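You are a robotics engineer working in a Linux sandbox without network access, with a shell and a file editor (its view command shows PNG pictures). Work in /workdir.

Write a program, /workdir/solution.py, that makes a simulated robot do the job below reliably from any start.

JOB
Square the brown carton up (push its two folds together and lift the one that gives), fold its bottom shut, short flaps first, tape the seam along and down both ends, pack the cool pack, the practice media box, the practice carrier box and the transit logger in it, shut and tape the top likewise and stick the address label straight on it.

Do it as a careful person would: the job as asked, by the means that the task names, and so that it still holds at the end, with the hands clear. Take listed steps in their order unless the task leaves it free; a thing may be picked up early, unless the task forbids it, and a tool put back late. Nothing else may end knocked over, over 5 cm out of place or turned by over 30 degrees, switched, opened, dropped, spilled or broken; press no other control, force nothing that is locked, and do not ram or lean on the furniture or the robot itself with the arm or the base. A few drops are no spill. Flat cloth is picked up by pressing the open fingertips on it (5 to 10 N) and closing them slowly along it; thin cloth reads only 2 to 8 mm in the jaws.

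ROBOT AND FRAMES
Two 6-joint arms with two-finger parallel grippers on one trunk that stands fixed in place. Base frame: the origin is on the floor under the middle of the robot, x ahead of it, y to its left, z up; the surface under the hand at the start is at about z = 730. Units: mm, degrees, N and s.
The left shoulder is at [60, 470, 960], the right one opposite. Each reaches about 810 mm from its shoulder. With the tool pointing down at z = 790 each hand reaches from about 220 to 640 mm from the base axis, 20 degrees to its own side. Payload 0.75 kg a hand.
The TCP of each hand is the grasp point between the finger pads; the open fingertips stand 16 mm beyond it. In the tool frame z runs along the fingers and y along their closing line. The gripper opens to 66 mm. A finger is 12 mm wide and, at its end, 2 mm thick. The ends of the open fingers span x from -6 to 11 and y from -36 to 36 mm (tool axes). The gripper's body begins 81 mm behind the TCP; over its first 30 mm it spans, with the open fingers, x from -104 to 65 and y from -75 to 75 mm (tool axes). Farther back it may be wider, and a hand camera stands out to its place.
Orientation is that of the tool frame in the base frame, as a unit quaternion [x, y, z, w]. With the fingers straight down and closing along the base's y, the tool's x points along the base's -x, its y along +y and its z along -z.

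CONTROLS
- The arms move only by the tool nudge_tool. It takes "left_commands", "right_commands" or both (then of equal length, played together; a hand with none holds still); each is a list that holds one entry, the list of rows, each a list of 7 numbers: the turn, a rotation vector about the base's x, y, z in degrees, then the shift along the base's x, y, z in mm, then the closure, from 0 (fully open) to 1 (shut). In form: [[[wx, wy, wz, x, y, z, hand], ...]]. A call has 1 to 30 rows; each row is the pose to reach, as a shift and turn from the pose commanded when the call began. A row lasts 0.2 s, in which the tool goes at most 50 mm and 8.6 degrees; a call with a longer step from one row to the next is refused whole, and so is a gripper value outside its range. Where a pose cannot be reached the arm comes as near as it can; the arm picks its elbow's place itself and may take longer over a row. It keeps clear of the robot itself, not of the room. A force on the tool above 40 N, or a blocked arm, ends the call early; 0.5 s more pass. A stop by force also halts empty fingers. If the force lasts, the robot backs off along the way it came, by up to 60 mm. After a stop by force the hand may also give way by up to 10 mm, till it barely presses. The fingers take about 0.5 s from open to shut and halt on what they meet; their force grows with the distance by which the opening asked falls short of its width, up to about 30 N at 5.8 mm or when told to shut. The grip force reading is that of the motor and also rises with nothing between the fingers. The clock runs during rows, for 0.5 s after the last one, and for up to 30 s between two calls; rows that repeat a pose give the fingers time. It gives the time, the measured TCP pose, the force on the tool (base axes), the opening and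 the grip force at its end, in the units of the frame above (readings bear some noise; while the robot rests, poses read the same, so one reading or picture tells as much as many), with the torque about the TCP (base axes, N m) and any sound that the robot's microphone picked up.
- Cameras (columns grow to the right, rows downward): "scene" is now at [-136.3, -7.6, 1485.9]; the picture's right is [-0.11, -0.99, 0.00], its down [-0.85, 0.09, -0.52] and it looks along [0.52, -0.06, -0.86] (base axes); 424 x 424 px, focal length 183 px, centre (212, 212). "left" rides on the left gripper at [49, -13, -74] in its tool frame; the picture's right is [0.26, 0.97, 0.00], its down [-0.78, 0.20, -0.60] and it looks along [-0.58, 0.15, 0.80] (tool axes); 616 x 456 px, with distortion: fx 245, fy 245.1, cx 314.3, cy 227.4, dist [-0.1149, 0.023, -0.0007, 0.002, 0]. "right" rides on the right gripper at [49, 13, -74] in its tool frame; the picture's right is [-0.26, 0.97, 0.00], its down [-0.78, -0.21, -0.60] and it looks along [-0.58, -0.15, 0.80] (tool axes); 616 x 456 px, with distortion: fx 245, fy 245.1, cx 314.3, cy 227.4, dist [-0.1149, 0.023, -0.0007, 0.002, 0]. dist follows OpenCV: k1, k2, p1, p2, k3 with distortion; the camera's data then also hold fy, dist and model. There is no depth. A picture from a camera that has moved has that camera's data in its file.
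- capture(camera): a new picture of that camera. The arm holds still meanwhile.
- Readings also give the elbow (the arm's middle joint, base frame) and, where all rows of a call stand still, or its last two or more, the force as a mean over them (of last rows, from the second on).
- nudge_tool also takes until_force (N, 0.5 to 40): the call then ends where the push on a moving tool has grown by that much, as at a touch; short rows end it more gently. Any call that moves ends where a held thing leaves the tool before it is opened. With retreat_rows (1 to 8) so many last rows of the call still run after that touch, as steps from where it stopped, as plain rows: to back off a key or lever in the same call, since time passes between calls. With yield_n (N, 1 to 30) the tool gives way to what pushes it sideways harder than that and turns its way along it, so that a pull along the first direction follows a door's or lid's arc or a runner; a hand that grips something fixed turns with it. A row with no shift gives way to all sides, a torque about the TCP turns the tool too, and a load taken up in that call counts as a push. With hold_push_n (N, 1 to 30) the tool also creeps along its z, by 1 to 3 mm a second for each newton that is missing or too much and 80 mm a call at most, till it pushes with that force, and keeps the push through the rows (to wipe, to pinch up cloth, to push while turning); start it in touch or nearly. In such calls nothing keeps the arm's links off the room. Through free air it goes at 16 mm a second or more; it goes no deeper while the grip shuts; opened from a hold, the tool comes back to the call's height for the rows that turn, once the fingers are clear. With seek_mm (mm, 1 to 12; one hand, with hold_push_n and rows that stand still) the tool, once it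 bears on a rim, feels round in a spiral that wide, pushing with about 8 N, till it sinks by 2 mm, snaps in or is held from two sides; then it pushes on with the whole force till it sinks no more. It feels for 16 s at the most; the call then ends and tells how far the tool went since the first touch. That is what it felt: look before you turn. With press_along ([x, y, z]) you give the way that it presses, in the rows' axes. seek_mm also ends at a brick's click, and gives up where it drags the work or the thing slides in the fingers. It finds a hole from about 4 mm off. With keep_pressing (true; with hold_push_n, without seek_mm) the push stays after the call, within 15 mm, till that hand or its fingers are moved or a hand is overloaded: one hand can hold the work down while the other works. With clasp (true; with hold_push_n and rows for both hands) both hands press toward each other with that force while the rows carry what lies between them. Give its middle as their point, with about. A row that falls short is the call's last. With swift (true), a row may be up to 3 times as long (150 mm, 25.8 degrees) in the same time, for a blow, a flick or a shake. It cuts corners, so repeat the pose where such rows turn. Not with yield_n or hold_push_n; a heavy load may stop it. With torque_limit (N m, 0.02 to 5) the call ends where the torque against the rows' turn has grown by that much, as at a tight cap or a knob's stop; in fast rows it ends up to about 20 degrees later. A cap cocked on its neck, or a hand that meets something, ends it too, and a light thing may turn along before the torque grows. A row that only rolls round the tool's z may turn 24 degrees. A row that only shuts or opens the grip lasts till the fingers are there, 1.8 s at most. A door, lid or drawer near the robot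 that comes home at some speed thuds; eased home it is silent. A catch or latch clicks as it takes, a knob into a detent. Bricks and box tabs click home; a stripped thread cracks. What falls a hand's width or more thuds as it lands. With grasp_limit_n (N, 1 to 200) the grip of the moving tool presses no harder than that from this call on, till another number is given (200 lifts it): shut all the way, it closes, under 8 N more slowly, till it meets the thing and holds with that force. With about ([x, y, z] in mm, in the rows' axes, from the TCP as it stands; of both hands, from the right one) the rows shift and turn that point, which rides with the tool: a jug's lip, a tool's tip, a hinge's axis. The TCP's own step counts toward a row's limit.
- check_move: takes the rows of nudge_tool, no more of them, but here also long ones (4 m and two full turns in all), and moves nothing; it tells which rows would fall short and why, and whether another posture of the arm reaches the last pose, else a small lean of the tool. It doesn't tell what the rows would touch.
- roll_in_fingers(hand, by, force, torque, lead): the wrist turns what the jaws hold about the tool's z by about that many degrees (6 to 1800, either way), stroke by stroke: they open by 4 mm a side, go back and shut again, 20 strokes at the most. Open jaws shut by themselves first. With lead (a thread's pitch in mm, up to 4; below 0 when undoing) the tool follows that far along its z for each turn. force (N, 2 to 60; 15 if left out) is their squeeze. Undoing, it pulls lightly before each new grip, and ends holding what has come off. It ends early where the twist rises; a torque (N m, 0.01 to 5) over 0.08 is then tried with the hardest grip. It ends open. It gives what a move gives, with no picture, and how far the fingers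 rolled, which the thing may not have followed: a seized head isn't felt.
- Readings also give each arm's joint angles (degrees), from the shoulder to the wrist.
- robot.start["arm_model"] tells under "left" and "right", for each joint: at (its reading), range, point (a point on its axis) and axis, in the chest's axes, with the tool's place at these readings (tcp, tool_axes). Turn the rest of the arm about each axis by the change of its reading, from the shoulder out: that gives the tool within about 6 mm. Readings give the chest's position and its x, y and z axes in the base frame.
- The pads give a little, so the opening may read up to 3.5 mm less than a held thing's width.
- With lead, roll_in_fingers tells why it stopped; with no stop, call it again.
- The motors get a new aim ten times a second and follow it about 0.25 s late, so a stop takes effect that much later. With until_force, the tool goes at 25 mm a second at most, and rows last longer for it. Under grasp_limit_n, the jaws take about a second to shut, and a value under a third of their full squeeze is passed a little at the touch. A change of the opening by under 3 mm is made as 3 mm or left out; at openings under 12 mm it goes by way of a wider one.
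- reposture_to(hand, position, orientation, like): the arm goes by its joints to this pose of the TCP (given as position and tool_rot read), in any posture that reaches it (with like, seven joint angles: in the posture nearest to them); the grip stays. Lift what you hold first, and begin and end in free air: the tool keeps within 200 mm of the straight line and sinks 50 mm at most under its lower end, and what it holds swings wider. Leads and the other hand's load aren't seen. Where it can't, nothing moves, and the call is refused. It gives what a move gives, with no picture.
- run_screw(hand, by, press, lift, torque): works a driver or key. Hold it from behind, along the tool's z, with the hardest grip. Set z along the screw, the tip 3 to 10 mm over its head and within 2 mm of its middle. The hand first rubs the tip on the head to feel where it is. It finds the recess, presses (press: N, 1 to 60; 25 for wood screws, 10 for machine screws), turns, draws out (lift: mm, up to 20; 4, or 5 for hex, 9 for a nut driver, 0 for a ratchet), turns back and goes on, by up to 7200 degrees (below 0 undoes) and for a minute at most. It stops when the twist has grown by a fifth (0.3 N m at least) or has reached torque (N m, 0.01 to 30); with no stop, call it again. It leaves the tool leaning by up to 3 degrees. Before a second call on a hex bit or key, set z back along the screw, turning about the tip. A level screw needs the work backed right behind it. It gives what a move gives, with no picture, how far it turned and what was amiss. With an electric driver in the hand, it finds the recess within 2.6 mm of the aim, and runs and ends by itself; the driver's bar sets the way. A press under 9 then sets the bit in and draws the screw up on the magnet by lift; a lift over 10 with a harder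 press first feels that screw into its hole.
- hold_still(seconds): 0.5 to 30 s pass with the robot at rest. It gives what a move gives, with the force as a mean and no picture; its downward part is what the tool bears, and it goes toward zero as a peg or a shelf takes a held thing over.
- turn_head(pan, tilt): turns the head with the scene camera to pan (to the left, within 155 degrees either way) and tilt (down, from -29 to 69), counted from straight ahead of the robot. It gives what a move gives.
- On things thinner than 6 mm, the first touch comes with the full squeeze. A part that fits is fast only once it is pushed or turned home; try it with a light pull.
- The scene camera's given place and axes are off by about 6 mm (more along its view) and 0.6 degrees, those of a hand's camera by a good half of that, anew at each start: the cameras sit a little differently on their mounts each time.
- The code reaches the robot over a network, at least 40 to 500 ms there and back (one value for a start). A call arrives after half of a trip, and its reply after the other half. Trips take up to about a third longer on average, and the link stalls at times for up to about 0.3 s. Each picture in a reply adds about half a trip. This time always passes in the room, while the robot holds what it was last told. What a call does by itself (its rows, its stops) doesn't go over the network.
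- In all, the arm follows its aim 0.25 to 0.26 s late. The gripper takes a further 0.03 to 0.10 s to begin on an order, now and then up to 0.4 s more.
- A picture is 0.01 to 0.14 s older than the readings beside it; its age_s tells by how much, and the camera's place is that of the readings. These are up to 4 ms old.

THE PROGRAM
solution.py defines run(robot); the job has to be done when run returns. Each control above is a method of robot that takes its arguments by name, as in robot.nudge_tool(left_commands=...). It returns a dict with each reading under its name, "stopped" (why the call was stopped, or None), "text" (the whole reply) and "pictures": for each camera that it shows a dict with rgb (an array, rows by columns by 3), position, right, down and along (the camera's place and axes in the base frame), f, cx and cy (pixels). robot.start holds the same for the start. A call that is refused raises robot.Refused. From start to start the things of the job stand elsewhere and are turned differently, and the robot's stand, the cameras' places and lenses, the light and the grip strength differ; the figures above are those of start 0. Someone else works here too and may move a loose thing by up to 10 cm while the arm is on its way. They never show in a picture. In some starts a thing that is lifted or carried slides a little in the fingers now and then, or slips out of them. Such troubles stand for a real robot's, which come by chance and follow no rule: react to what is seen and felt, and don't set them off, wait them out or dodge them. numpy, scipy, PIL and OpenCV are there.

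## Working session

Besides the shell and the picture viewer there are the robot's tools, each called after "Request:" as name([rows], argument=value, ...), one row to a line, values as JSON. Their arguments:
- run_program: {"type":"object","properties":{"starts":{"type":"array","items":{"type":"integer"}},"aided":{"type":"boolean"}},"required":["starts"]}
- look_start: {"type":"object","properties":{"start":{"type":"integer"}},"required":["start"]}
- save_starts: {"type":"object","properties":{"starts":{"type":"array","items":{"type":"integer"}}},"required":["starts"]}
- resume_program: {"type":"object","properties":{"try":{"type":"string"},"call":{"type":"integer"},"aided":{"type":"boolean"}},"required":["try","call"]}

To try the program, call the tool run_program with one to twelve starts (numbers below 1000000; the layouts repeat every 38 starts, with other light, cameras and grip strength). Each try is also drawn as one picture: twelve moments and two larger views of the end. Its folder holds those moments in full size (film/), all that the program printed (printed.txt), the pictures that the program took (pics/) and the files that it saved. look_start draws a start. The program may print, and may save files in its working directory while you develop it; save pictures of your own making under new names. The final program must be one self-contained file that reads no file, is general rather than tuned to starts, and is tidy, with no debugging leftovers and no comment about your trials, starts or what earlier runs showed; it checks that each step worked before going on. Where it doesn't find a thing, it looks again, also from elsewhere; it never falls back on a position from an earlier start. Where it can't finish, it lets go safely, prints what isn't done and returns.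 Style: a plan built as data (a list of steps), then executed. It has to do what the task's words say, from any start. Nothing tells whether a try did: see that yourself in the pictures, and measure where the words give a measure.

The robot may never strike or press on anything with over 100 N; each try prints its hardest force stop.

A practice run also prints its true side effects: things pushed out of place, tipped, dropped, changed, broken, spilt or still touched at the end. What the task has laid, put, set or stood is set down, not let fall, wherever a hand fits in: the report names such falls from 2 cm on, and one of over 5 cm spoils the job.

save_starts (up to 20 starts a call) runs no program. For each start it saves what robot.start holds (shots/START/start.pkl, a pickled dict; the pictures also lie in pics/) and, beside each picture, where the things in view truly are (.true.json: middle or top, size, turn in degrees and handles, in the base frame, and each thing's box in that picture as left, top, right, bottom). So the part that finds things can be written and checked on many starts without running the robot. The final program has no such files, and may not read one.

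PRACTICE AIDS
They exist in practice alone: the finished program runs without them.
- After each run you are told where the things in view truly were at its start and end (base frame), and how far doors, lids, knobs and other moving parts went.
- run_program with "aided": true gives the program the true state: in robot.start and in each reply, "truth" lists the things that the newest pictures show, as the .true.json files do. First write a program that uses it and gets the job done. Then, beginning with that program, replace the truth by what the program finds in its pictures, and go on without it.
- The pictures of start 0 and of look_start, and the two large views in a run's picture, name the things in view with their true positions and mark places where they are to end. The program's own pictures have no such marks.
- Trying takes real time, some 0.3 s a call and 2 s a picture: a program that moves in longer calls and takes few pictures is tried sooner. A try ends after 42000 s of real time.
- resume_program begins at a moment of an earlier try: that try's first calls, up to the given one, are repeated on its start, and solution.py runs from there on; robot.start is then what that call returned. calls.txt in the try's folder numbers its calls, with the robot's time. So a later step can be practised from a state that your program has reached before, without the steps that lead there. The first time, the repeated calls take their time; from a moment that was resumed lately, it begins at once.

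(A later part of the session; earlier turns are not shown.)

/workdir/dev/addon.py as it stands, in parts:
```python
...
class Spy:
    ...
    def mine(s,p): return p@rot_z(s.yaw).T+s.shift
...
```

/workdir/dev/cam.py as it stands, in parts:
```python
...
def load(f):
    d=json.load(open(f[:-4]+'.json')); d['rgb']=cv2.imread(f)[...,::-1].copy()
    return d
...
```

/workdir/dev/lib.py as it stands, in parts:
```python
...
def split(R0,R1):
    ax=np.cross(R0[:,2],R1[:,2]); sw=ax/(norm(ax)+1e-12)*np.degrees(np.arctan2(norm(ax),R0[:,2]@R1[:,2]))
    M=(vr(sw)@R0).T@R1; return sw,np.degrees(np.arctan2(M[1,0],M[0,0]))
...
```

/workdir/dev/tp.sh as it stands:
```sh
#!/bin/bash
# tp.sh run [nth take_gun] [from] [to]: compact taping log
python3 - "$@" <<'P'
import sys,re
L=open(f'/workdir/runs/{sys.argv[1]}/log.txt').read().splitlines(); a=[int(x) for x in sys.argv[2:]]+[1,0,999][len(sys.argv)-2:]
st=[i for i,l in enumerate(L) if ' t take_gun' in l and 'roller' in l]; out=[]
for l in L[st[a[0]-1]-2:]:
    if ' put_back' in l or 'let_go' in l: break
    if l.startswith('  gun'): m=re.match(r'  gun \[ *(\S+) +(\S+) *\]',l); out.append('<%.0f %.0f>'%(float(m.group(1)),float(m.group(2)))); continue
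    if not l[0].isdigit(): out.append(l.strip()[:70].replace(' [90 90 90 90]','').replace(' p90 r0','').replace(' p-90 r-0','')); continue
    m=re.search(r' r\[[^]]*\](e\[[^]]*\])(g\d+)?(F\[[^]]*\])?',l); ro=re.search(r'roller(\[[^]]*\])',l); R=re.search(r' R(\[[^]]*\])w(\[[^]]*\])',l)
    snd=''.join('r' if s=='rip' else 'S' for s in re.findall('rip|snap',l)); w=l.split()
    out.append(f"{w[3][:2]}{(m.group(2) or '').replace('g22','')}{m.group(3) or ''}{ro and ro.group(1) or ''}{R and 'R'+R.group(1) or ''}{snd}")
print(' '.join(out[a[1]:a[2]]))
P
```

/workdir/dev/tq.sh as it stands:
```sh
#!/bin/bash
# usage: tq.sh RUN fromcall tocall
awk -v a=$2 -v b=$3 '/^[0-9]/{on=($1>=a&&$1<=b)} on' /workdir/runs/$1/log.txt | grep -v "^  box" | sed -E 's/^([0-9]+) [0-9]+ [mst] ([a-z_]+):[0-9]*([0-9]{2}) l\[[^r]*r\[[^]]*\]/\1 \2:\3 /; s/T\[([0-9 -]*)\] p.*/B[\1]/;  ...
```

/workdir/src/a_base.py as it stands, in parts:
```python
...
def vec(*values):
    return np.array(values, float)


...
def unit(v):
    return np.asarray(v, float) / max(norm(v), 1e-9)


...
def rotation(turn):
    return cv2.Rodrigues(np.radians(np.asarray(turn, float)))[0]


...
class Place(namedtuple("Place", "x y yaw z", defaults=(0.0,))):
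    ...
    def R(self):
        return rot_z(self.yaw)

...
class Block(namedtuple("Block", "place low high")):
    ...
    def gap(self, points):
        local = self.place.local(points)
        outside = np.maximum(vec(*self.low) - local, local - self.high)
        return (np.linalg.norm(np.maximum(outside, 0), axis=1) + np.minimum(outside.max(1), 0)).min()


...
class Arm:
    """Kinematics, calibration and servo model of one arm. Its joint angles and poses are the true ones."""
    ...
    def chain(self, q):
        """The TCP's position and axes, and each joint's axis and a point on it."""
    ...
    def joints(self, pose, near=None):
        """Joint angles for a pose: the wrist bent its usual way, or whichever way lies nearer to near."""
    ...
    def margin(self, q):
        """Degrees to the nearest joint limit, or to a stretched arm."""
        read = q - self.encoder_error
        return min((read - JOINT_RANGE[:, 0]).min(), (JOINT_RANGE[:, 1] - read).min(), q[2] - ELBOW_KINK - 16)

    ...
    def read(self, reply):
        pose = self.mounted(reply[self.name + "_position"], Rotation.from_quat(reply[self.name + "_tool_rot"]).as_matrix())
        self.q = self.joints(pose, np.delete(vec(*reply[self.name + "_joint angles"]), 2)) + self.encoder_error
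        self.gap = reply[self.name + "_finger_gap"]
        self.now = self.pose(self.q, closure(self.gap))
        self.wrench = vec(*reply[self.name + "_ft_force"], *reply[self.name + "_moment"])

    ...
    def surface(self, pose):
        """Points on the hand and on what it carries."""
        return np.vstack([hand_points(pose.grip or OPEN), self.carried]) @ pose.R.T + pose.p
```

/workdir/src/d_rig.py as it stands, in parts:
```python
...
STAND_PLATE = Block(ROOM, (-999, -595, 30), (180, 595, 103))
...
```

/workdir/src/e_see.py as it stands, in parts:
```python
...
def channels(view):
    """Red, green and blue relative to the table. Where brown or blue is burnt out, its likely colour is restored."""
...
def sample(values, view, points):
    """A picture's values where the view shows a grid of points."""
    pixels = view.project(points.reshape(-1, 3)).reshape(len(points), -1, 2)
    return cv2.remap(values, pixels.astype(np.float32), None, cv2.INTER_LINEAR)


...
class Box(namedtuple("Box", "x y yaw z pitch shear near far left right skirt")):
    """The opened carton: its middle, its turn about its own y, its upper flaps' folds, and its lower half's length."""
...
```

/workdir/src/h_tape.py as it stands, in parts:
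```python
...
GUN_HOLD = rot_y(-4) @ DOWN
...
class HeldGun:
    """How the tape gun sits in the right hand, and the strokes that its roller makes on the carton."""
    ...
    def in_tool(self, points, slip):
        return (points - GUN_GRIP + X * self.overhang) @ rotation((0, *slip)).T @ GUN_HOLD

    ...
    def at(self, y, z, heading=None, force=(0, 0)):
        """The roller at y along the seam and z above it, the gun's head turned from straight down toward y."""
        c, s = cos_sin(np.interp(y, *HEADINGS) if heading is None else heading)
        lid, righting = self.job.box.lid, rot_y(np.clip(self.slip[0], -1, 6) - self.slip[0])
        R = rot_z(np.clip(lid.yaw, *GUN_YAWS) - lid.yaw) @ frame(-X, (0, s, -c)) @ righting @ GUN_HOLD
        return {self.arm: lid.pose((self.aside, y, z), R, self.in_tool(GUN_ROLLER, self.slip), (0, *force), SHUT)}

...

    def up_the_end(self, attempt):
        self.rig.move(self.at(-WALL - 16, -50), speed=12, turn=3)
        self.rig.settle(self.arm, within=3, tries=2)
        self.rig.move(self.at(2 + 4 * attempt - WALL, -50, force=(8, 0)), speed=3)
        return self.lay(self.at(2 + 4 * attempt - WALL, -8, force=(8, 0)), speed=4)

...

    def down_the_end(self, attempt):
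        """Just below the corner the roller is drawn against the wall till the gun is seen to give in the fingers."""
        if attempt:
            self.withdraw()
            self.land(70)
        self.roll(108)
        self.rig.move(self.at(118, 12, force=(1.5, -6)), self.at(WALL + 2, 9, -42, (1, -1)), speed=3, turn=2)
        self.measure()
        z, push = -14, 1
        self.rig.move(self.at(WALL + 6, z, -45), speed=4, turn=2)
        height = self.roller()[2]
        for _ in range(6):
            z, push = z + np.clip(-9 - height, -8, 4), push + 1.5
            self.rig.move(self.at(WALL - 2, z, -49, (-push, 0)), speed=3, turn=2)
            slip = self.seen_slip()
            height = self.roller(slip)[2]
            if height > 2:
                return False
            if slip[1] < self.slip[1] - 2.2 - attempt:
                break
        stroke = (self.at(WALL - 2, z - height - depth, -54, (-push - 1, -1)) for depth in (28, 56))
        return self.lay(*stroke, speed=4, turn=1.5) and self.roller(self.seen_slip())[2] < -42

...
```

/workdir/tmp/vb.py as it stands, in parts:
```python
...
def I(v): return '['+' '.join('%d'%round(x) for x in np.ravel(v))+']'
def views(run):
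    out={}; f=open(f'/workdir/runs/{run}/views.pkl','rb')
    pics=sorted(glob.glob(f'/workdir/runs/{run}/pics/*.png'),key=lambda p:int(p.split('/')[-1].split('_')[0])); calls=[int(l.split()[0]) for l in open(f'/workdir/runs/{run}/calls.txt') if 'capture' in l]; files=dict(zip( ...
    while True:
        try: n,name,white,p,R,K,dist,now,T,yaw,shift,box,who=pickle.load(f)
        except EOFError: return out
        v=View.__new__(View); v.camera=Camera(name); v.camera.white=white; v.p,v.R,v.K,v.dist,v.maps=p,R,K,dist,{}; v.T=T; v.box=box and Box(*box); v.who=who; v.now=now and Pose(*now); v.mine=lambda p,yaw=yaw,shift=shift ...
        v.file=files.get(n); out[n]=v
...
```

```bash
cd /workdir && dev/tq.sh 102_start9 485 590 | cut -d' ' -f2- | sed 's/down_the_end/dn/; s/ B\[[^]]*\]//'; dev/tq.sh 102_start9 636 750 | cut -d' ' -f2- | sed 's/down_the_end/dn/; s/ B\[[^]]*\]//' | tail -42
```

```text
roll:18 e[2 1 -2]g18 rip roller[2 86 10]  gun(-3.2 -0. ) T[3 -2 19 -1 0]
roll:18 e[-2 4 -1]g18 roller[0 87 10]  gun(-3.3 0.1) T[3 -1 20 -1 0]
roll:18 e[0 1 -3]g18 rip roller[0 103 10] 
dn:37 e[-1 1 7]g18 roller[1 136 11] R[-7 142 12]w[-1 -1] gun(-3.4 -1.1) T[3 -1 19 -1 -1]
dn:40 e[0 -1 12]g18 roller[4 135 -6] R[5 137 -4]w[-1 -1]
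dn:44 e[5 -6 12]g18 roller[8 125 -11] R[7 127 -10]w[-1 -1] gun(-3.5 -1.7) T[3 -1 20 -1 -1]
dn:44 e[6 -7 11]g18 roller[8 124 -9] R[8 126 -8]w[-1 -1] gun(-3.3 -1.6) T[4 -1 20 -1 -1]
dn:44 e[7 -8 8]g19 roller[8 122 -10] R[8 128 -11]w[-1 -2] gun(-3.3 -2.6) T[3 -1 20 -1 -2]
dn:44 e[13 -14 3]g20 roller[11 115 -10] R[7 128 -16]w[-3 -4] gun(-4. -5.3) T[4 -2 20 -3 -4]
dn:52 e[16 -16 6]g20 roller[14 112 -46] R[7 128 -58]w[-3 -6]
withdraw:59 e[2 1 2]g20 roller[0 140 32] R[-6 158 26]w[-3 -6]
land:05 e[1 -2 9]g20 roller[0 142 34] 
land:06 e[2 0 4]g19 roller[-1 72 28]  gun(-1.5 -1.7) T[5 -2 20 1 -2]
land:08 e[2 1 3]g19 roller[0 75 25] 
land:09 e[-1 -1 1]g19 roller[-4 69 23] 
land:10 e[-4 3 1]g18 rip roller[-6 71 12]  gun(-2. -1.2) T[5 -2 20 0 -1]
roll:18 e[-3 4 -1]g18 roller[-5 71 12]  gun(-2.2 -0.6) T[5 -2 20 0 -1]
roll:18 e[-2 2 -5]g18 rip roller[-6 80 11]  gun(-3.8 0.1) T[5 -1 20 -1 0]
roll:18 e[-2 2 -6]g18 rip roller[-7 98 10] 
dn:37 e[-5 2 3]g18 roller[-9 132 10] R[-13 137 9]w[0 -1] gun(-2.5 -1.6) T[4 -1 20 0 -1]
dn:40 e[-3 -2 6]g18 roller[-6 132 -10] R[-6 132 -9]w[0 -1]
dn:44 e[0 -3 7]g18 roller[-3 126 -11] R[-3 127 -11]w[0 -1] gun(-2.2 -2. ) T[5 -2 19 0 -1]
dn:44 e[0 -3 4]g18 roller[-3 125 -10] R[-4 126 -11]w[-1 -2] gun(-2.3 -2.5) T[4 -1 19 -1 -2]
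dn:44 e[5 -7 3]g19 roller[0 121 -7] R[-5 126 -10]w[-2 -3] gun(-3. -4.2) T[5 -2 21 -2 -3]
dn:44 e[8 -11 1]g19 roller[1 117 -6] R[-5 130 -13]w[-2 -5] gun(-3.4 -5.7) T[4 -2 21 -2 -5]
dn:52 e[11 -15 0]g20 roller[3 111 -48] R[-3 128 -63]w[-2 -7]
withdraw:59 e[-2 3 -4]g20 roller[2 138 29] R[-2 158 20]w[-2 -7]
land:05 e[-2 1 2]g20 roller[3 140 29] 
land:06 e[-2 2 -1]g19 roller[3 70 24]  gun(-2.3 -2.6) T[7 -2 20 -1 -3]
land:08 e[-2 3 -1]g19 roller[3 71 21] 
land:09 e[-1 0 -1]g19 roller[3 71 21] 
land:10 e[0 2 1]g18 rip roller[4 72 13]  gun(-4.8 -1.3) T[5 -3 21 -4 -1]
roll:18 e[0 1 -1]g18 roller[5 68 13]  gun(-4.9 -1.3) T[5 -3 21 -4 0]
roll:18 e[0 -2 -4]g18 rip roller[3 79 12]  gun(-5.6 -0.7) T[6 -3 21 -5 0]
roll:18 e[0 0 -7]g19 rip roller[2 98 10] 
dn:37 e[-3 -1 1]g18 roller[-1 132 7] R[-16 136 5]w[-4 -1] gun(-4.9 -2. ) T[5 -3 21 -4 -1]
dn:40 e[-1 -1 7]g18 roller[2 134 -9] R[-1 132 -10]w[-3 -1]
dn:44 e[2 -4 8]g18 roller[6 128 -12] R[0 126 -13]w[-4 -1] gun(-5.2 0.6) T[5 -2 22 -4 -1]
dn:44 e[2 -5 4]g19 roller[4 125 -16] R[3 127 -20]w[-3 -2] gun(-5.1 0.8) T[6 -3 21 -3 -2]
dn:44 e[5 -8 2]g19 roller[6 122 -16] R[4 127 -22]w[-3 -4] gun(-4.7 0. ) T[6 -2 21 -3 -4]
dn:44 e[9 -12 -1]g19 roller[8 119 -16] R[9 126 -23]w[-2 -4] gun(-4.2 -4.2) T[6 -2 21 -2 -4]
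dn:44 e[13 -16 -2]g20 roller[11 114 -13] R[12 128 -23]w[-2 -7] gun(-3.9 -6.1) T[6 -2 21 -2 -7]
dn:44 e[17 -21 -3]g21 roller[15 109 -9] R[16 129 -24]w[-2 -9] gun(-3.8 -7.6) T[6 -3 21 -2 -9]
dn:52 e[19 -23 0]g22 snap roller[15 103 -40] R[21 128 -62]w[-1 -11]
withdraw:59 e[-1 0 -1]g21 roller[2 136 30] R[7 154 20]w[-1 -8]
no tape comes off the gun
let_go:45 e[0 0 0]g21 roller[1 137 30] 
let_go:46 e[1 -2 -3]g20 roller[-24 135 36] 
let_go:47 e[1 -2 -1]g20 roller[-30 111 37] 
put_back:11 e[-2 -1 2]g18 roller[18 -290 322] 

roll:18 e[3 -1 0]g19 rip roller[4 -10 11]  gun(-5.8 -0.6) T[3 -2 16 -5 -1]
roll:18 e[1 1 0]g19 rip roller[2 11 11]  gun(-6.2 -1.1) T[3 -1 16 -6 -1]
roll:18 e[2 0 -1]g19 roller[3 26 11]  gun(-7.2 0.9) T[2 -1 16 -6 0]
roll:18 e[1 0 -2]g19 roller[2 47 10] 
land:05 e[1 1 1]g19 roller[-3 49 28] 
land:06 e[0 1 0]g19 roller[-3 -28 25]  gun(-8.2 -0.1) T[2 -1 16 -7 0]
land:08 e[1 0 0]g19 roller[-3 -29 22] 
land:09 e[1 0 0]g19 roller[-3 -29 22] 
land:10 e[0 1 1]g19 rip roller[-2 -30 12]  gun(-8.2 -1.6) T[3 -1 16 -7 0]
roll:18 e[-3 3 0]g19 roller[-6 -25 13]  gun(-8.2 -0.1) T[2 -1 16 -7 -1]
roll:18 e[1 0 0]g19 rip roller[-1 -12 12]  gun(-9.2 -1.1) T[2 -1 16 -8 -1]
roll:18 e[2 1 0]g19 rip roller[-1 6 12]  gun(-9.2 -1.6) T[2 -1 16 -8 -1]
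roll:18 e[2 1 -1]g19 roller[0 24 11]  gun(-10.2 2.4) T[1 -1 16 -9 0]
roll:18 e[1 0 -1]g19 rip, rip roller[-1 43 12]  gun(-10.2 -0.6) T[2 -1 15 -9 1]
roll:18 e[2 0 -3]g19 rip roller[-2 62 10]  gun(-10.2 -0.1) T[0 0 16 -10 1]
roll:18 e[2 1 -6]g20 rip roller[-2 82 7]  gun(-11.2 4.4) T[0 0 15 -9 3]
roll:18 e[-1 3 -4]g20 roller[-5 75 13]  gun(-10.2 3.9) T[1 0 16 -8 2]
roll:18 e[0 1 -5]g20 roller[-3 87 11]  gun(-11.2 4.9) T[0 0 16 -9 4]
roll:18 e[1 1 -6]g20 roller[-4 100 11] 
dn:37 e[-3 1 2]g19 roller[-7 133 8] R[-7 155 -4]w[-7 -2] gun(-9.2 -2.1) T[2 0 16 -7 -2]
dn:40 e[0 0 -3]g19 roller[-4 133 -18] R[1 135 -18]w[-7 -2]
dn:44 e[3 -5 4]g19 roller[0 125 -11] R[2 128 -11]w[-8 -2] gun(-9.2 -2.1) T[1 -1 15 -8 -2]
dn:44 e[5 -7 2]g19 roller[1 123 -11] R[1 127 -11]w[-9 -3] gun(-10.2 -2.1) T[1 -1 15 -9 -3]
dn:44 e[7 -9 1]g20 roller[2 121 -10] R[-1 126 -11]w[-9 -3] gun(-10.2 -2.6) T[2 -1 16 -9 -3]
dn:44 e[11 -12 -1]g20 roller[5 116 -9] R[3 126 -15]w[-9 -5] gun(-10.2 -6.1) T[2 -1 16 -9 -5]
dn:52 e[14 -17 0]g21 roller[6 110 -46] R[4 125 -58]w[-9 -8]
withdraw:59 e[1 1 -4]g21 roller[-3 138 27] R[0 156 21]w[-7 -8]
land:05 e[0 -1 4]g21 roller[-3 140 29] 
land:06 e[2 1 -1]g20 roller[-2 72 24]  gun(-7.2 -0.1) T[5 -1 16 -4 -4]
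land:08 e[-1 1 2]g20 roller[-4 72 23] 
land:09 e[0 0 0]g20 roller[-5 71 22] 
land:10 e[-3 4 3]g19 roller[-5 76 15]  gun(-7.2 -0.6) T[4 -1 16 -5 -3]
roll:18 e[-4 8 -1]g19 roller[-6 83 13]  gun(-6.2 -0.1) T[4 0 16 -5 -1]
roll:18 e[-2 4 -3]g19 roller[-5 87 13]  gun(-6.2 1.9) T[4 0 15 -4 0]
roll:18 e[0 3 -11]g20 rip roller[-5 99 10] 
dn:37 e[-2 1 0]g19 roller[-7 132 7] R[-3 144 0]w[-4 -2] gun(-3.4 5.4) T[3 0 16 -4 -2]
dn:40 e[1 -2 2]g19 roller[-4 132 -15] R[-9 155 -30]w[-4 -2]
dn:44 e[8 -10 1]g19 roller[1 115 -9] R[-4 134 -25]w[-4 -2] gun(-5.6 3.8) T[3 0 16 -4 -2]
dn:44 e[12 -14 2]g19 roller[4 110 -4] R[-2 129 -20]w[-4 -2] gun(-3.5 8.2) T[3 0 16 -4 -2]
withdraw:59 e[1 1 -6]g19 roller[4 136 26] R[-1 158 14]w[-4 -2]
land:05 e[1 1 -1]g19 roller[5 137 26]  STOP 751 stopped in row 5 (right hand): the force on the tool passed its limit at 40 N (the readings are from after the stop); 
```

```bash
cd /workdir; cat dev/dw.py | head -30; python3 dev/dw.py 102_start{0,1,2,4,5,6,10,12} | cut -c1-220
```

```text
import sys,re,subprocess
for a in sys.argv[1:]:
    run,n=(a.split(':')+['1'])[:2]
    s=subprocess.run(['/workdir/dev/tp.sh',run,n],capture_output=True,text=True).stdout
    s=re.sub(r'STOP \d+ stopped in row (\d+) \(right hand\): the force on the tool passed ?\w?',r'STOP\1',s); s=re.sub(r'g(19|2[0-3])','',s)
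    i=s.find(' do'); j=s.rfind('<',0,i); j=s.rfind('<',0,j); t=s[j:]
    t=re.sub(r'do(F\[[^]]*\])?\[[^]]*\]R','R',t); t=re.sub(r' (la|wi)\[[^]]*\](?= )','',t); t=re.sub(r'<-?\d+ (-?\d+)>',r'<\1>',t)
    print('--',a,' '.join(re.findall(r'<[^>]*>',s)[1:3]),re.findall(r'<[^>]*>',s[j:])[0],'...',t.strip().replace('> ','>').replace(' <','<'))
-- 102_start0 <4 1> <5 3> <-2 2> ... <2>ro[-6 85 12]<2>ro[-7 98 11]r R[-5 140 7]<1>R[3 137 -8] R[5 126 -13]<1>R[5 126 -13]<0>R[5 125 -14]<0>R[4 125 -13]<-1>R[3 125 -13]r<-2>R[5 124 -53]rr<-3>cu[1 111 -46]R[5 131 -52]S cu
-- 102_start1 <6 2> <6 2> <2 2> ... <2>ro[-2 89 12]<2>ro[-2 102 11]r R[2 140 9]<1>R[9 138 -7] R[9 130 -14]<1>R[9 129 -14]<1>R[10 129 -15]<-0>R[8 129 -15]r<-1>R[6 130 -13]<-2>R[3 129 -55]rr<-4>cu[6 114 -45]R[-3 134 -51]S 
-- 102_start2 <2 0> <2 1> <0 1> ... <1>ro[-1 85 11]<1>ro[0 99 11]r R[-1 134 10]<0>R[6 133 -7] R[7 126 -12]<-1>R[9 126 -13]<-1>R[7 126 -15]<-1>R[7 127 -16]r<-3>R[9 128 -56]rr<-4>cu[6 115 -44]R[7 131 -50]S cu[-1 -148 63]R[
-- 102_start4 <6 2> <7 2> <0 2> ... <2>ro[-3 80 11]<2>ro[-4 96 12]r R[3 138 5]<1>R[9 135 -10] R[9 129 -12]<1>R[10 127 -11]<0>R[11 126 -12]<-0>R[10 126 -14]r<-1>R[8 126 -13]<-2>R[9 126 -59]rr<-4>cu[2 110 -45]R[2 133 -52]S
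-- 102_start5 <4 1> <4 2> <-1 1> ... <1>ro[0 86 12]<1>ro[-1 102 12]r R[3 140 11]<1>R[7 141 -10] R[11 128 -10]<1>R[12 128 -10]<1>R[10 129 -12]<-0>R[10 126 -12]r<-1>R[8 128 -14]<-2>R[9 128 -58]rr<-3>cu[9 114 -46]R[4 135 -5
-- 102_start6 <2 1> <3 2> <-1 1> ... <1>ro[-1 86 12]<1>ro[-2 100 12]r R[-2 136 6]<1>R[5 135 -10] R[6 128 -13]<0>R[5 128 -14]<0>R[7 128 -12]<-0>R[8 128 -12]r<-1>R[8 127 -12]<-2>R[13 128 -57]rr<-4>cu[5 115 -44]R[11 134 -52
-- 102_start10 <3 0> <4 0> <1 0> ... <0>ro[-1 88 12]<0>ro[-2 101 11]r R[2 133 12]<-0>R[6 133 -4] R[7 128 -12]<-1>R[7 127 -12]<-1>R[7 126 -14]<-2>R[7 128 -17]r<-3>R[9 127 -59]rr<-4>cu[8 115 -44]R[7 132 -51]S cu[-1 -148 61
-- 102_start12 <2 1> <4 4> <-3 1> ... <1>rog18[-2 86 11]<1>rog18[-2 103 12]r dog18[-2 135 12]R[-4 139 12]<0>dog18[1 134 -5]R[4 136 -5] R[6 127 -13]<-0>R[7 127 -12]<-0>R[5 127 -12]<-1>R[5 126 -13]<-2>R[5 128 -12]r<-2>R[4 
```

```bash
cd /workdir && for s in 0 4 12 9; do echo "-- $s"; dev/tq.sh 102_start$s 200 345 | grep -E "up_the_end:0[12]|down_the_end:(44|52)" | cut -d' ' -f2- | sed -E 's/down_the_end/dn/; s/up_the_end/up/; s/ B\[[^]]*\]//; s/roller\[[^]]*\]//; s/gun.*//' | tr '\n' ';'; echo; done; python3 - <<'EOF'
import pickle
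d=pickle.load(open('/workdir/shots/9/start.pkl','rb')); print([k for k in d]); print(d['text'][:100])
EOF
sed -n 150,282p src/a_base.py
```

```text
-- 0
up:01 e[-1 7 0]g20  R[6 -128 -52]w[6 3];up:02 e[-3 10 -1]g20 rip, rip  R[6 -128 -11]w[7 4];dn:44 e[3 -5 6]g19  R[5 126 -13]w[0 0] ;dn:44 e[4 -5 2]g19  R[5 126 -13]w[1 0] ;dn:44 e[5 -7 -1]g19  R[5 125 -14]w[0 -1] ;dn:44 e[9 -11 -2]g20  R[4 125 -13]w[-1 -1] ;dn:44 e[10 -13 -6]g20 rip  R[3 125 -13]w[-1 -2] ;dn:52 e[14 -16 1]g21 rip, rip  R[5 124 -53]w[-1 -4] ;
-- 4
up:01 e[-1 5 -1]g20 rip  R[5 -126 -51]w[8 2];up:02 e[-1 9 -3]g20 rip, rip  R[2 -126 -12]w[8 4];dn:44 e[2 -4 4]g20  R[9 129 -12]w[2 -1] ;dn:44 e[2 -4 2]g20  R[10 127 -11]w[2 -1] ;dn:44 e[5 -8 1]g20  R[11 126 -12]w[2 -1] ;dn:44 e[8 -11 -1]g20 rip  R[10 126 -14]w[1 -2] ;dn:44 e[11 -14 -4]g20  R[8 126 -13]w[0 -3] ;dn:52 e[14 -19 -2]g21 rip, rip  R[9 126 -59]w[-1 -6] ;
-- 12
up:01 e[-1 5 1]g19  R[6 -127 -56]w[6 2];up:02 e[-2 7 -1]g19 rip, rip  R[6 -128 -16]w[7 3];dn:44 e[3 -6 11]g19  R[6 127 -13]w[0 0] ;dn:44 e[4 -6 8]g19  R[7 127 -12]w[0 -1] ;dn:44 e[8 -10 7]g19  R[5 127 -12]w[-1 -1] ;dn:44 e[9 -11 3]g19  R[5 126 -13]w[-1 -2] ;dn:44 e[13 -16 4]g19 rip  R[5 128 -12]w[-2 -4] ;dn:44 e[16 -19 2]g20  R[4 126 -16]w[-3 -4] ;dn:52 e[19 -23 6]g20 rip, rip  R[2 128 -59]w[-5 -7] ;
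-- 9
up:01 e[-1 9 0]g22  R[9 -129 -55]w[2 4];up:02 e[-1 10 -2]g22 rip, rip  R[10 -126 -15]w[2 4];dn:44 e[1 -2 0]g20  R[-1 126 -10]w[-7 -4] ;dn:44 e[1 -2 -1]g21  R[-2 124 -10]w[-8 -4] ;dn:44 e[4 -5 -2]g21  R[-1 125 -11]w[-8 -5] ;dn:44 e[8 -9 -3]g22  R[2 125 -14]w[-8 -7] ;dn:52 e[12 -14 -1]g22  R[5 126 -56]w[-8 -10];
['stopped', 'text', 'clock', 'left_position', 'left_tool_rot', 'left_ft_force', 'left_moment', 'left_finger_gap', 'left_grip_force', 'left_joint angles', 'left_elbow', 'right_position', 'right_tool_rot', 'right_ft_force', 'right_moment', 'right_finger_gap', 'right_grip_force', 'right_joint angles', 'right_elbow', 'chest position', 'chest axes', 'head pan, tilt', 'pictures', 'arm_model']
clock: 0.0
left_position: [482.0, 320.2, 960.1]
left_tool_rot: [0.0, 1.0, 0.003, -0.006]
left_ft_for
    return max(0.0, 1 - opening / 66)


# ---------------------------------------------------------------- one arm

UPPER_ARM, FOREARM, HAND, ELBOW_KINK = 305.9, 300.0, 199.7, 11.25
JOINT_RANGE = np.array([[-175, 175], [-104, 70], [ELBOW_KINK + 5, 178], [-175, 175], [-105, 126], [-175, 175]])
JOINT_STIFFNESS = vec(70, 170, 190, 65, 90, 30)  # N m per radian
JOINT_FRICTION = vec(0.15, 0.72, 0.42, 0.33, 0.33, 0.25)  # degrees by which a moving joint trails
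JOINT_SAG = vec(0, 0.13, 0.11, 0.5, 0.5, 1.3)  # degrees per N m of the arm's own weight
NO_LOAD = (0.0, ZERO), np.zeros((0, 3))
HAND_BODY = np.vstack([skin((-32, -75, -110), (32, 75, -81)), skin((-104, -22, -130), (-32, 22, -85)),
                       skin((32, -31, -100), (65, 31, -70)), skin((-35, -35, -235), (35, 35, -110), 40)])


def hand_points(grip):
    """Points on the hand's surface, in tool axes."""
    half = 33 * (1 - grip)
    sections = [(FINGER, -6, 11, 2.5), (-2, -12, 15, 8), (-20, -17, 20, 14), (-38, -23, 24, 19), (-58, -28, 28, 26)]
    fingers = [(x, side * (half + y), z) for z, back, front, thick in sections
               for x in (back, 2, front) for y in (0, thick) for side in (1, -1)]
    return np.vstack([fingers, HAND_BODY])


class Arm:
    """Kinematics, calibration and servo model of one arm. Its joint angles and poses are the true ones."""

    def __init__(self, name):
        self.name = name
        self.side = 1 if name == "left" else -1
        self.shoulder = self.given_shoulder = vec(60, 470 * self.side, 960)
        self.tilt = np.eye(3)
        self.encoder_error = np.zeros(6)
        self.slack = np.zeros(6)
        self.bias = np.zeros(6)
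        self.load, self.carried = NO_LOAD  # weight and where it acts, and points on the carried thing, in tool axes
        self.q = self.now = self.gap = self.wrench = None  # as measured
        self.goal = self.goal_q = None  # as wanted
        self.drive = self.aim = None  # as told to the motors, without and with the allowance for friction
        self.doubt = 1.0  # how far the aim is in doubt, from 0 to 1

    def chain(self, q):
        """The TCP's position and axes, and each joint's axis and a point on it."""
        s = -self.side
        waist = self.tilt @ rot_z(s * q[0])
        forearm = waist @ rot_y(q[1] + q[2])
        rolled = forearm @ rot_z(s * q[3])
        R = rolled @ rot_y(q[4]) @ rot_z(s * q[5])
        elbow = self.shoulder + (waist @ rot_y(q[1] + ELBOW_KINK))[:, 2] * UPPER_ARM
        wrist = elbow + forearm[:, 2] * FOREARM
        axes = np.array([s * Z, waist[:, 1], waist[:, 1], s * forearm[:, 2], rolled[:, 1], s * R[:, 2]])
        return wrist + R[:, 2] * HAND, R, axes, np.array([self.shoulder, self.shoulder, elbow, elbow, wrist, wrist])

    def pose(self, q, grip=None):
        return Pose(*self.chain(q)[:2], grip)

    def joints(self, pose, near=None):
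        """Joint angles for a pose: the wrist bent its usual way, or whichever way lies nearer to near."""
        s = -self.side
        wrist = (pose.p - pose.R[:, 2] * HAND - self.shoulder) @ self.tilt
        waist = bearing(wrist[1], wrist[0])
        cosine = (wrist @ wrist - UPPER_ARM ** 2 - FOREARM ** 2) / (2 * UPPER_ARM * FOREARM)
        elbow = np.degrees(np.arccos(np.clip(cosine, -1, 0.985)))
        c, n = cos_sin(elbow)
        lean = bearing(np.hypot(*wrist[:2]), wrist[2]) - bearing(FOREARM * n, UPPER_ARM + FOREARM * c)
        M = (self.tilt @ rot_z(waist) @ rot_y(lean + elbow)).T @ pose.R
        bend = np.degrees(np.arccos(np.clip(M[2, 2], -1, 1)))
        ways = [vec(s * waist, lean - ELBOW_KINK, elbow + ELBOW_KINK, s * bearing(w * M[1, 2], w * M[0, 2]),
                    w * bend, s * bearing(w * M[2, 1], -w * M[2, 0])) for w in (1, -1)]
        return ways[0] if near is None else min(ways, key=lambda q: abs(q - near).sum())

    def margin(self, q):
        """Degrees to the nearest joint limit, or to a stretched arm."""
        read = q - self.encoder_error
        return min((read - JOINT_RANGE[:, 0]).min(), (JOINT_RANGE[:, 1] - read).min(), q[2] - ELBOW_KINK - 16)

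    def give(self, q, force=ZERO, lever=ZERO):
        """How far the motors' aims must lie beyond q to bear the arm and its load and to exert the force."""
        p, R, axes, pivots = self.chain(q)
        shoulder, elbow, wrist = pivots[::2]

        def torque(point, push):
            return (np.cross(point - pivots, push) * axes).sum(1) / 1000

        masses = ((1, 0.79, shoulder + 0.74 * (elbow - shoulder)), (3, 0.73, elbow + 0.62 * (wrist - elbow)),
                  (5, 0.91, wrist + R @ vec(-16, 0, 93)))
        weight = sum(torque(point, Z * 9.81 * mass) * (np.arange(6) <= joint) for joint, mass, point in masses)
        effort = torque(p + R @ lever, force) + torque(p + R @ self.load[1], Z * self.load[0])
        return JOINT_SAG * weight + np.degrees(effort / JOINT_STIFFNESS)

    def mounted(self, p, R):
        """A pose as the robot gives it, moved along with the error of the arm's mount."""
        return Pose(self.shoulder + self.tilt @ (p - self.given_shoulder), self.tilt @ R)

    def read(self, reply):
        pose = self.mounted(reply[self.name + "_position"], Rotation.from_quat(reply[self.name + "_tool_rot"]).as_matrix())
        self.q = self.joints(pose, np.delete(vec(*reply[self.name + "_joint angles"]), 2)) + self.encoder_error
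        self.gap = reply[self.name + "_finger_gap"]
        self.now = self.pose(self.q, closure(self.gap))
        self.wrench = vec(*reply[self.name + "_ft_force"], *reply[self.name + "_moment"])

    def find_aim(self):
        """Work out the motors' present aims from the torque that they make."""
        p, _, axes, pivots = self.chain(self.q - self.encoder_error)
        torque = ((np.cross(p - pivots, self.wrench[:3]) / 1000 + self.wrench[3:]) * axes).sum(1)
        unloaded = self.give(self.q, -Z * self.load[0], self.load[1])
        self.aim = self.q - self.encoder_error + unloaded - np.degrees(torque / JOINT_STIFFNESS)
        self.doubt = 0.9

    def refine_aim(self):
        """After a long move through free air, what the arm has missed tells where its aim truly is."""
        self.aim = self.aim + self.doubt * np.clip(self.q - self.goal_q - self.bias, -2, 2)
        self.doubt = max(self.doubt / (1 + self.doubt), 0.1)

    def start_afresh(self, grip):
        self.goal, self.goal_q = self.now.gripping(grip), self.q
        self.drive = self.q - self.encoder_error + self.give(self.q)

    def command(self, q, pose):
        """The motors' aims and the closure that bring the arm to q and have it do what the pose says."""
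        drive = q - self.encoder_error + self.give(q, pose.force, pose.lever)
        self.slack = np.clip(self.slack + (drive - self.drive) / 0.15, -1, 1)
        self.drive, self.goal, self.goal_q = drive, pose, q
        return np.clip(drive + self.slack * JOINT_FRICTION + self.bias, *JOINT_RANGE.T), pose.grip

    def miss(self):
        """How far the fingertips and the carried thing are from where they should be."""
        points = np.vstack([corners((0, -35, FINGER), (0, 35, FINGER)), self.carried])
        return np.linalg.norm(points @ (self.now.R - self.goal.R).T + self.now.p - self.goal.p, axis=1).max()

    def surface(self, pose):
        """Points on the hand and on what it carries."""
        return np.vstack([hand_points(pose.grip or OPEN), self.carried]) @ pose.R.T + pose.p
```

```bash
cd /workdir && cat > tmp/y1.py <<'EOF'
exec(open('/workdir/tmp/vb.py').read())
import types; N=types.SimpleNamespace
arm=Arm('right'); job=N(rig=N(right=arm),box=None)
g=HeldGun(job)
def info(y,z,h):
    p=g.at(y,z,h)[arm]; q=arm.joints(p); P,R,ax,pv=arm.chain(q); fore=np.linspace(pv[2],pv[4],10)
    return '%3d/%2d/%2d'%(arm.margin(q),STAND_PLATE.gap(arm.surface(p)),STAND_PLATE.gap(fore)-30)
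for zb in (52.5,):
 for x,y in ((408,-118),(390,-118),(408,-135),(430,-135)):
  for yaw in (17,21,25):
    job.box=Box(x,y,yaw,zb,0,0,90,90,90,90,52); g.slip=(4,1)
    GUN_YAWS=(17,17); a=[info(-140,-50,h) for h in (3,-3)]
    g.slip=(-1,-3); GUN_YAWS=(yaw,yaw)
    print(zb,x,y,yaw,'first',*a,'last',*[info(123,-52,h) for h in (-54,-60,-66,-72)],'top',*[info(123,-12,h) for h in (-60,-66,-72)])
EOF
python3 tmp/y1.py
```

```text
52.5 408 -118 17 first  10/130/147  16/128/147 last  11/52/72   6/38/57   1/23/40  -5/ 8/22 top  11/69/97   5/58/80   0/48/62
52.5 408 -118 21 first   9/133/152  15/131/152 last  16/44/72  11/35/57   6/22/40   1/ 8/22 top  16/57/97  11/44/80   6/32/62
52.5 408 -118 25 first   9/137/157  15/134/156 last  19/31/72  15/20/57  11/ 7/40   7/-2/22 top  20/48/97  16/33/80  12/19/62
52.5 390 -118 17 first  12/125/139  19/124/139 last  12/42/72   7/34/57   1/23/40  -4/ 8/22 top  11/56/97   6/43/80   0/33/62
52.5 390 -118 21 first  12/127/143  18/126/143 last  16/29/72  12/19/57   7/ 8/40   2/ 0/22 top  16/47/97  12/32/80   7/19/62
52.5 390 -118 25 first  11/130/148  18/128/147 last  20/20/72  16/ 5/57  11/-3/40   7/-15/22 top  20/43/97  16/26/80  12/ 9/62
52.5 408 -135 17 first   5/130/147  12/128/147 last  15/52/72  10/38/57   5/23/40   0/ 8/22 top  15/69/97  10/58/80   5/48/62
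52.5 408 -135 21 first   5/133/152  11/131/152 last  19/44/72  15/35/57  10/22/40   6/ 8/22 top  19/57/97  15/44/80  11/32/62
52.5 408 -135 25 first   5/137/157  11/134/156 last  22/31/72  18/20/57  14/ 7/40  10/-2/22 top  23/48/97  19/33/80  15/19/62
52.5 430 -135 17 first   3/139/159   9/136/158 last  14/53/72   9/39/57   4/24/40   0/ 8/22 top  14/79/97   9/64/80   4/48/62
52.5 430 -135 21 first   3/143/165   9/140/164 last  18/53/72  14/39/57   9/24/40   5/ 8/22 top  18/73/97  14/63/80  10/48/62
52.5 430 -135 25 first   3/148/171   9/145/169 last  22/50/72  18/38/57  14/23/40   9/ 8/22 top  22/61/97  18/49/80  15/34/62
```

```bash
cd /workdir && cat > tmp/g5.py <<'EOF'
exec(open('/workdir/tmp/vb.py').read())
import types; N=types.SimpleNamespace
g=HeldGun(N(rig=N(right=0))); A=[]
for d in sorted(glob.glob('/workdir/runs/102*')):
    run=d.split('/')[-1]; V=views(run); k=0
    for n in sorted(V):
        v=V[n]
        if v.who[0]!='seen_slip' or 'blue tape gun' not in v.T: continue
        k=0 if v.now.p[2]<770 else k+1
        if k not in(0,1,2,12,22): continue
        load(V,n); r,gg,b=channels(v); warm=np.clip((r-b)/(r+gg+b+0.05)/0.15,-1,1)
        xs=np.arange(30,130); P=np.array([[(x,y,43) for y in (-2,1,4)] for x in xs],float)
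        end=xs[np.cumsum(sample(warm,v,g.in_tool(P,(0,0))@v.now.R.T+v.now.p).mean(1)+.2).argmin()]
        t=v.T['blue tape gun']; o,c=(GUN_HOLD@v.now.R.T@(v.mine(vec(*p))-v.now.p) for p in (t['handles'][0],t['centre'])); w=np.degrees(np.cross(unit((93,17.5,0)),unit(c-o))); T=o+rotation(w)@vec(46,0,0)
        if k==0: print(); print(run,end=' '); e0=end; T0=T
        print(end,I((T[0],T[2],w[1])),end='; '); v.rgb=None
        if k: A.append((end-e0,T[0]-T0[0],T[2]-T0[2],w[1]))
A=np.array(A); c=np.linalg.lstsq(A[:,1:],A[:,0],rcond=None)[0]; print(); print(c.round(2).tolist(),(A[:,1:]@c-A[:,0]).std())
EOF
python3 tmp/g5.py
```

```text
102_start0 71 [1 11 0]; 73 [2 10 6]; 73 [3 11 7]; 74 [2 11 3]; 74 [0 12 -1]; 
102_start0 69 [-2 11 0]; 71 [1 11 7]; 71 [1 11 8]; 71 [-1 11 2]; 72 [-1 13 2]; 
102_start1 75 [3 13 0]; 74 [4 12 8]; 75 [5 12 9]; 75 [4 13 7]; 77 [4 12 4]; 
102_start1 70 [-1 13 0]; 128 [32 16 -5]; 
102_start10 47 [-4 9 1]; 60 [-5 6 2]; 61 [-3 6 3]; 61 [-5 7 0]; 62 [-5 7 -1]; 
102_start10 51 [4 12 0]; 73 [5 10 5]; 73 [5 10 5]; 73 [3 10 1]; 77 [4 10 1]; 
102_start12 76 [4 13 0]; 87 [7 16 6]; 86 [9 17 7]; 92 [6 17 0]; 97 [6 19 -2]; 
102_start12 70 [1 12 0]; 70 [2 11 6]; 71 [2 11 7]; 71 [0 11 -1]; 74 [0 12 -1]; 
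102_start2 60 [-3 8 1]; 61 [-3 8 1]; 60 [-3 8 1]; 60 [-3 8 0]; 61 [-3 8 -1]; 
102_start2 68 [-2 11 1]; 69 [1 11 7]; 69 [2 11 7]; 68 [0 10 1]; 70 [0 11 0]; 
102_start4 46 [-2 11 0]; 70 [2 10 8]; 70 [3 9 8]; 70 [1 10 4]; 71 [1 8 1]; 
102_start4 47 [2 11 0]; 72 [5 9 6]; 72 [4 10 6]; 72 [2 10 1]; 74 [2 9 0]; 
102_start5 75 [3 14 0]; 76 [5 13 6]; 76 [5 13 6]; 76 [4 13 2]; 78 [2 14 1]; 
102_start5 75 [4 14 0]; 76 [6 13 5]; 75 [5 13 6]; 75 [3 13 2]; 76 [3 13 1]; 
102_start6 72 [2 13 0]; 73 [2 12 3]; 72 [1 12 4]; 72 [1 12 0]; 74 [1 12 0]; 
102_start6 73 [3 13 0]; 73 [2 11 3]; 73 [2 12 3]; 73 [1 12 0]; 75 [1 12 0]; 
102_start9 71 [0 13 0]; 71 [3 9 2]; 72 [5 10 3]; 74 [2 11 -6]; 76 [-1 12 -9]; 
102_start9 72 [0 13 0]; 86 [6 18 8]; 87 [7 18 9]; 92 [4 19 -1]; 94 [4 20 -3]; 
102_start9 75 [3 13 0]; 82 [4 14 0]; 82 [7 14 2]; 84 [3 16 -6]; 86 [0 15 -9]; 
[1.94, -0.1, 0.16] 9.347801114484247
```

```bash
cd /workdir && for d in runs/09[5-9]* runs/10[0-2]*; do [ -f $d/log.txt ] || continue; a=$(grep "find tape gun" $d/log.txt | grep -o "T\[.*" | awk '{print $1,$2,$3}' | uniq | tr '\n' ';'); [ -n "$a" ] && echo "$d $(grep -o 'tape gun\[[^]]*\]' $d/log.txt | head -1) $a"; done | cut -c1-150; sed -n 90,135p src/a_base.py
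```

```text
runs/095_start0 tape gun[406 -362 6] T[404 -363 6;T[406 -361 6;
runs/095_start3 tape gun[354 -426 9] T[352 -427 9;
runs/095_start9 tape gun[402 -420 24] T[401 -420 24;
runs/096_start0 tape gun[406 -363 6] T[403 -363 6;T[406 -362 5;
runs/096_start1 tape gun[338 -379 19] T[336 -380 19;T[339 -380 20;
runs/096_start11 tape gun[363 -374 10] T[362 -375 10;T[368 -377 10;
runs/096_start2 tape gun[360 -444 -6] T[357 -443 -6;T[362 -444 -6;
runs/096_start3 tape gun[354 -426 10] T[352 -427 9;T[355 -424 9;
runs/096_start4 tape gun[362 -459 -2] T[360 -459 -1;T[355 -453 -2;
runs/096_start5 tape gun[348 -357 2] T[346 -356 3;
runs/096_start6 tape gun[350 -395 7] T[347 -396 8;T[351 -397 7;T[352 -397 8;
runs/096_start9 tape gun[403 -419 24] T[402 -421 24;T[405 -418 23;
runs/097_start9  T[402 -421 24;T[406 -418 23;T[410 -422 23;T[416 -419 23;
runs/098_start11 tape gun[363 -375 10] T[361 -375 10;
runs/098_start12 tape gun[419 -403 17] T[418 -404 18;T[422 -402 18;T[430 -401 18;
runs/098_start15 tape gun[355 -426 10] T[353 -428 10;
runs/098_start4 tape gun[361 -459 -2] T[359 -460 -1;T[359 -465 2;T[360 -470 2;
runs/098_start9 tape gun[402 -419 24] T[401 -420 24;T[404 -419 24;T[417 -414 23;
runs/099_start11 tape gun[364 -374 10] T[362 -375 10;
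runs/099_start12 tape gun[419 -404 17] T[419 -404 18;T[421 -406 18;T[424 -408 19;
runs/099_start13 tape gun[312 -370 10] T[311 -371 10;T[314 -371 10;
runs/099_start15 tape gun[355 -427 9] T[354 -428 10;T[353 -428 10;T[362 -426 10;
runs/099_start16 tape gun[314 -471 10] T[312 -471 11;T[318 -468 10;T[323 -468 10;
runs/099_start17 tape gun[404 -449 5] T[402 -451 5;
runs/099_start5 tape gun[348 -358 2] T[346 -357 3;T[348 -356 4;T[349 -357 4;
runs/100_start11 tape gun[364 -374 10] T[362 -375 10;T[365 -374 9;
runs/100_start14 tape gun[352 -452 10] T[349 -454 10;T[352 -454 9;T[356 -455 10;
runs/100_start15 tape gun[355 -427 10] T[354 -429 10;T[357 -429 10;T[356 -431 10;
runs/100_start17 tape gun[404 -450 6] T[402 -451 5;T[411 -456 7;T[412 -456 7;T[420 -463 8;
runs/102_start0 tape gun[406 -363 6] T[403 -364 6;T[410 -364 6;
runs/102_start1 tape gun[338 -378 18] T[336 -380 19;T[343 -377 18;
runs/102_start10 tape gun[358 -390 1] T[356 -391 2;T[359 -392 3;
runs/102_start12 tape gun[420 -403 17] T[418 -404 18;T[428 -403 17;
runs/102_start2 tape gun[361 -444 -6] T[358 -443 -6;T[358 -448 -5;T[361 -450 -4;
runs/102_start4 tape gun[362 -459 -2] T[359 -459 -1;T[365 -462 -3;
runs/102_start5 tape gun[348 -358 2] T[346 -357 3;T[350 -357 4;
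runs/102_start6 tape gun[350 -395 7] T[347 -396 8;T[350 -397 8;
runs/102_start9 tape gun[402 -420 24] T[401 -420 24;T[414 -418 24;T[428 -418 24;
class Place(namedtuple("Place", "x y yaw z", defaults=(0.0,))):
    """A level frame, z above the table."""

    @property
    def R(self):
        return rot_z(self.yaw)

    def world(self, points):
        return np.asarray(points, float) @ self.R.T + (self.x, self.y, TABLE + self.z)

    def local(self, points):
        return (points - self.world(ZERO)) @ self.R

    def tip(self, point, R, force=ZERO, grip=OPEN, finger=0):
        """The pose with the fingertips (or one finger's, -1 or 1) at a point, all given in this frame."""
        return self.pose(point, R, vec(0, 34 * finger, FINGER), force, grip)

    def pose(self, point, R, lever=ZERO, force=ZERO, grip=None):
        """The pose that brings the lever's end, which rides with the tool, to a point and pushes there."""
        return Pose(self.world(point - R @ lever), self.R @ R, grip, self.R @ force, lever)

    def toward(self, other, share):
        return Place(*(a + (b - a) * share for a, b in zip(self, other)))

    def distance(self, other, radius=100.0):
        return np.hypot(self.x - other.x, self.y - other.y) + radius * np.radians(abs(self.yaw - other.yaw))


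class Block(namedtuple("Block", "place low high")):
    """An obstacle, given by two corners in a frame on the table."""

    def gap(self, points):
        local = self.place.local(points)
        outside = np.maximum(vec(*self.low) - local, local - self.high)
        return (np.linalg.norm(np.maximum(outside, 0), axis=1) + np.minimum(outside.max(1), 0)).min()


class Pose(namedtuple("Pose", "p R grip force lever", defaults=(None, ZERO, ZERO))):
    """A pose of the TCP, the closure, and the force that the tool is to exert at a point in tool axes."""

    @property
    def tip(self):
        return self.p + self.R[:, 2] * FINGER

    def shifted(self, shift):
        return Pose(self.p + shift, self.R, self.grip, ZERO, self.lever)
```

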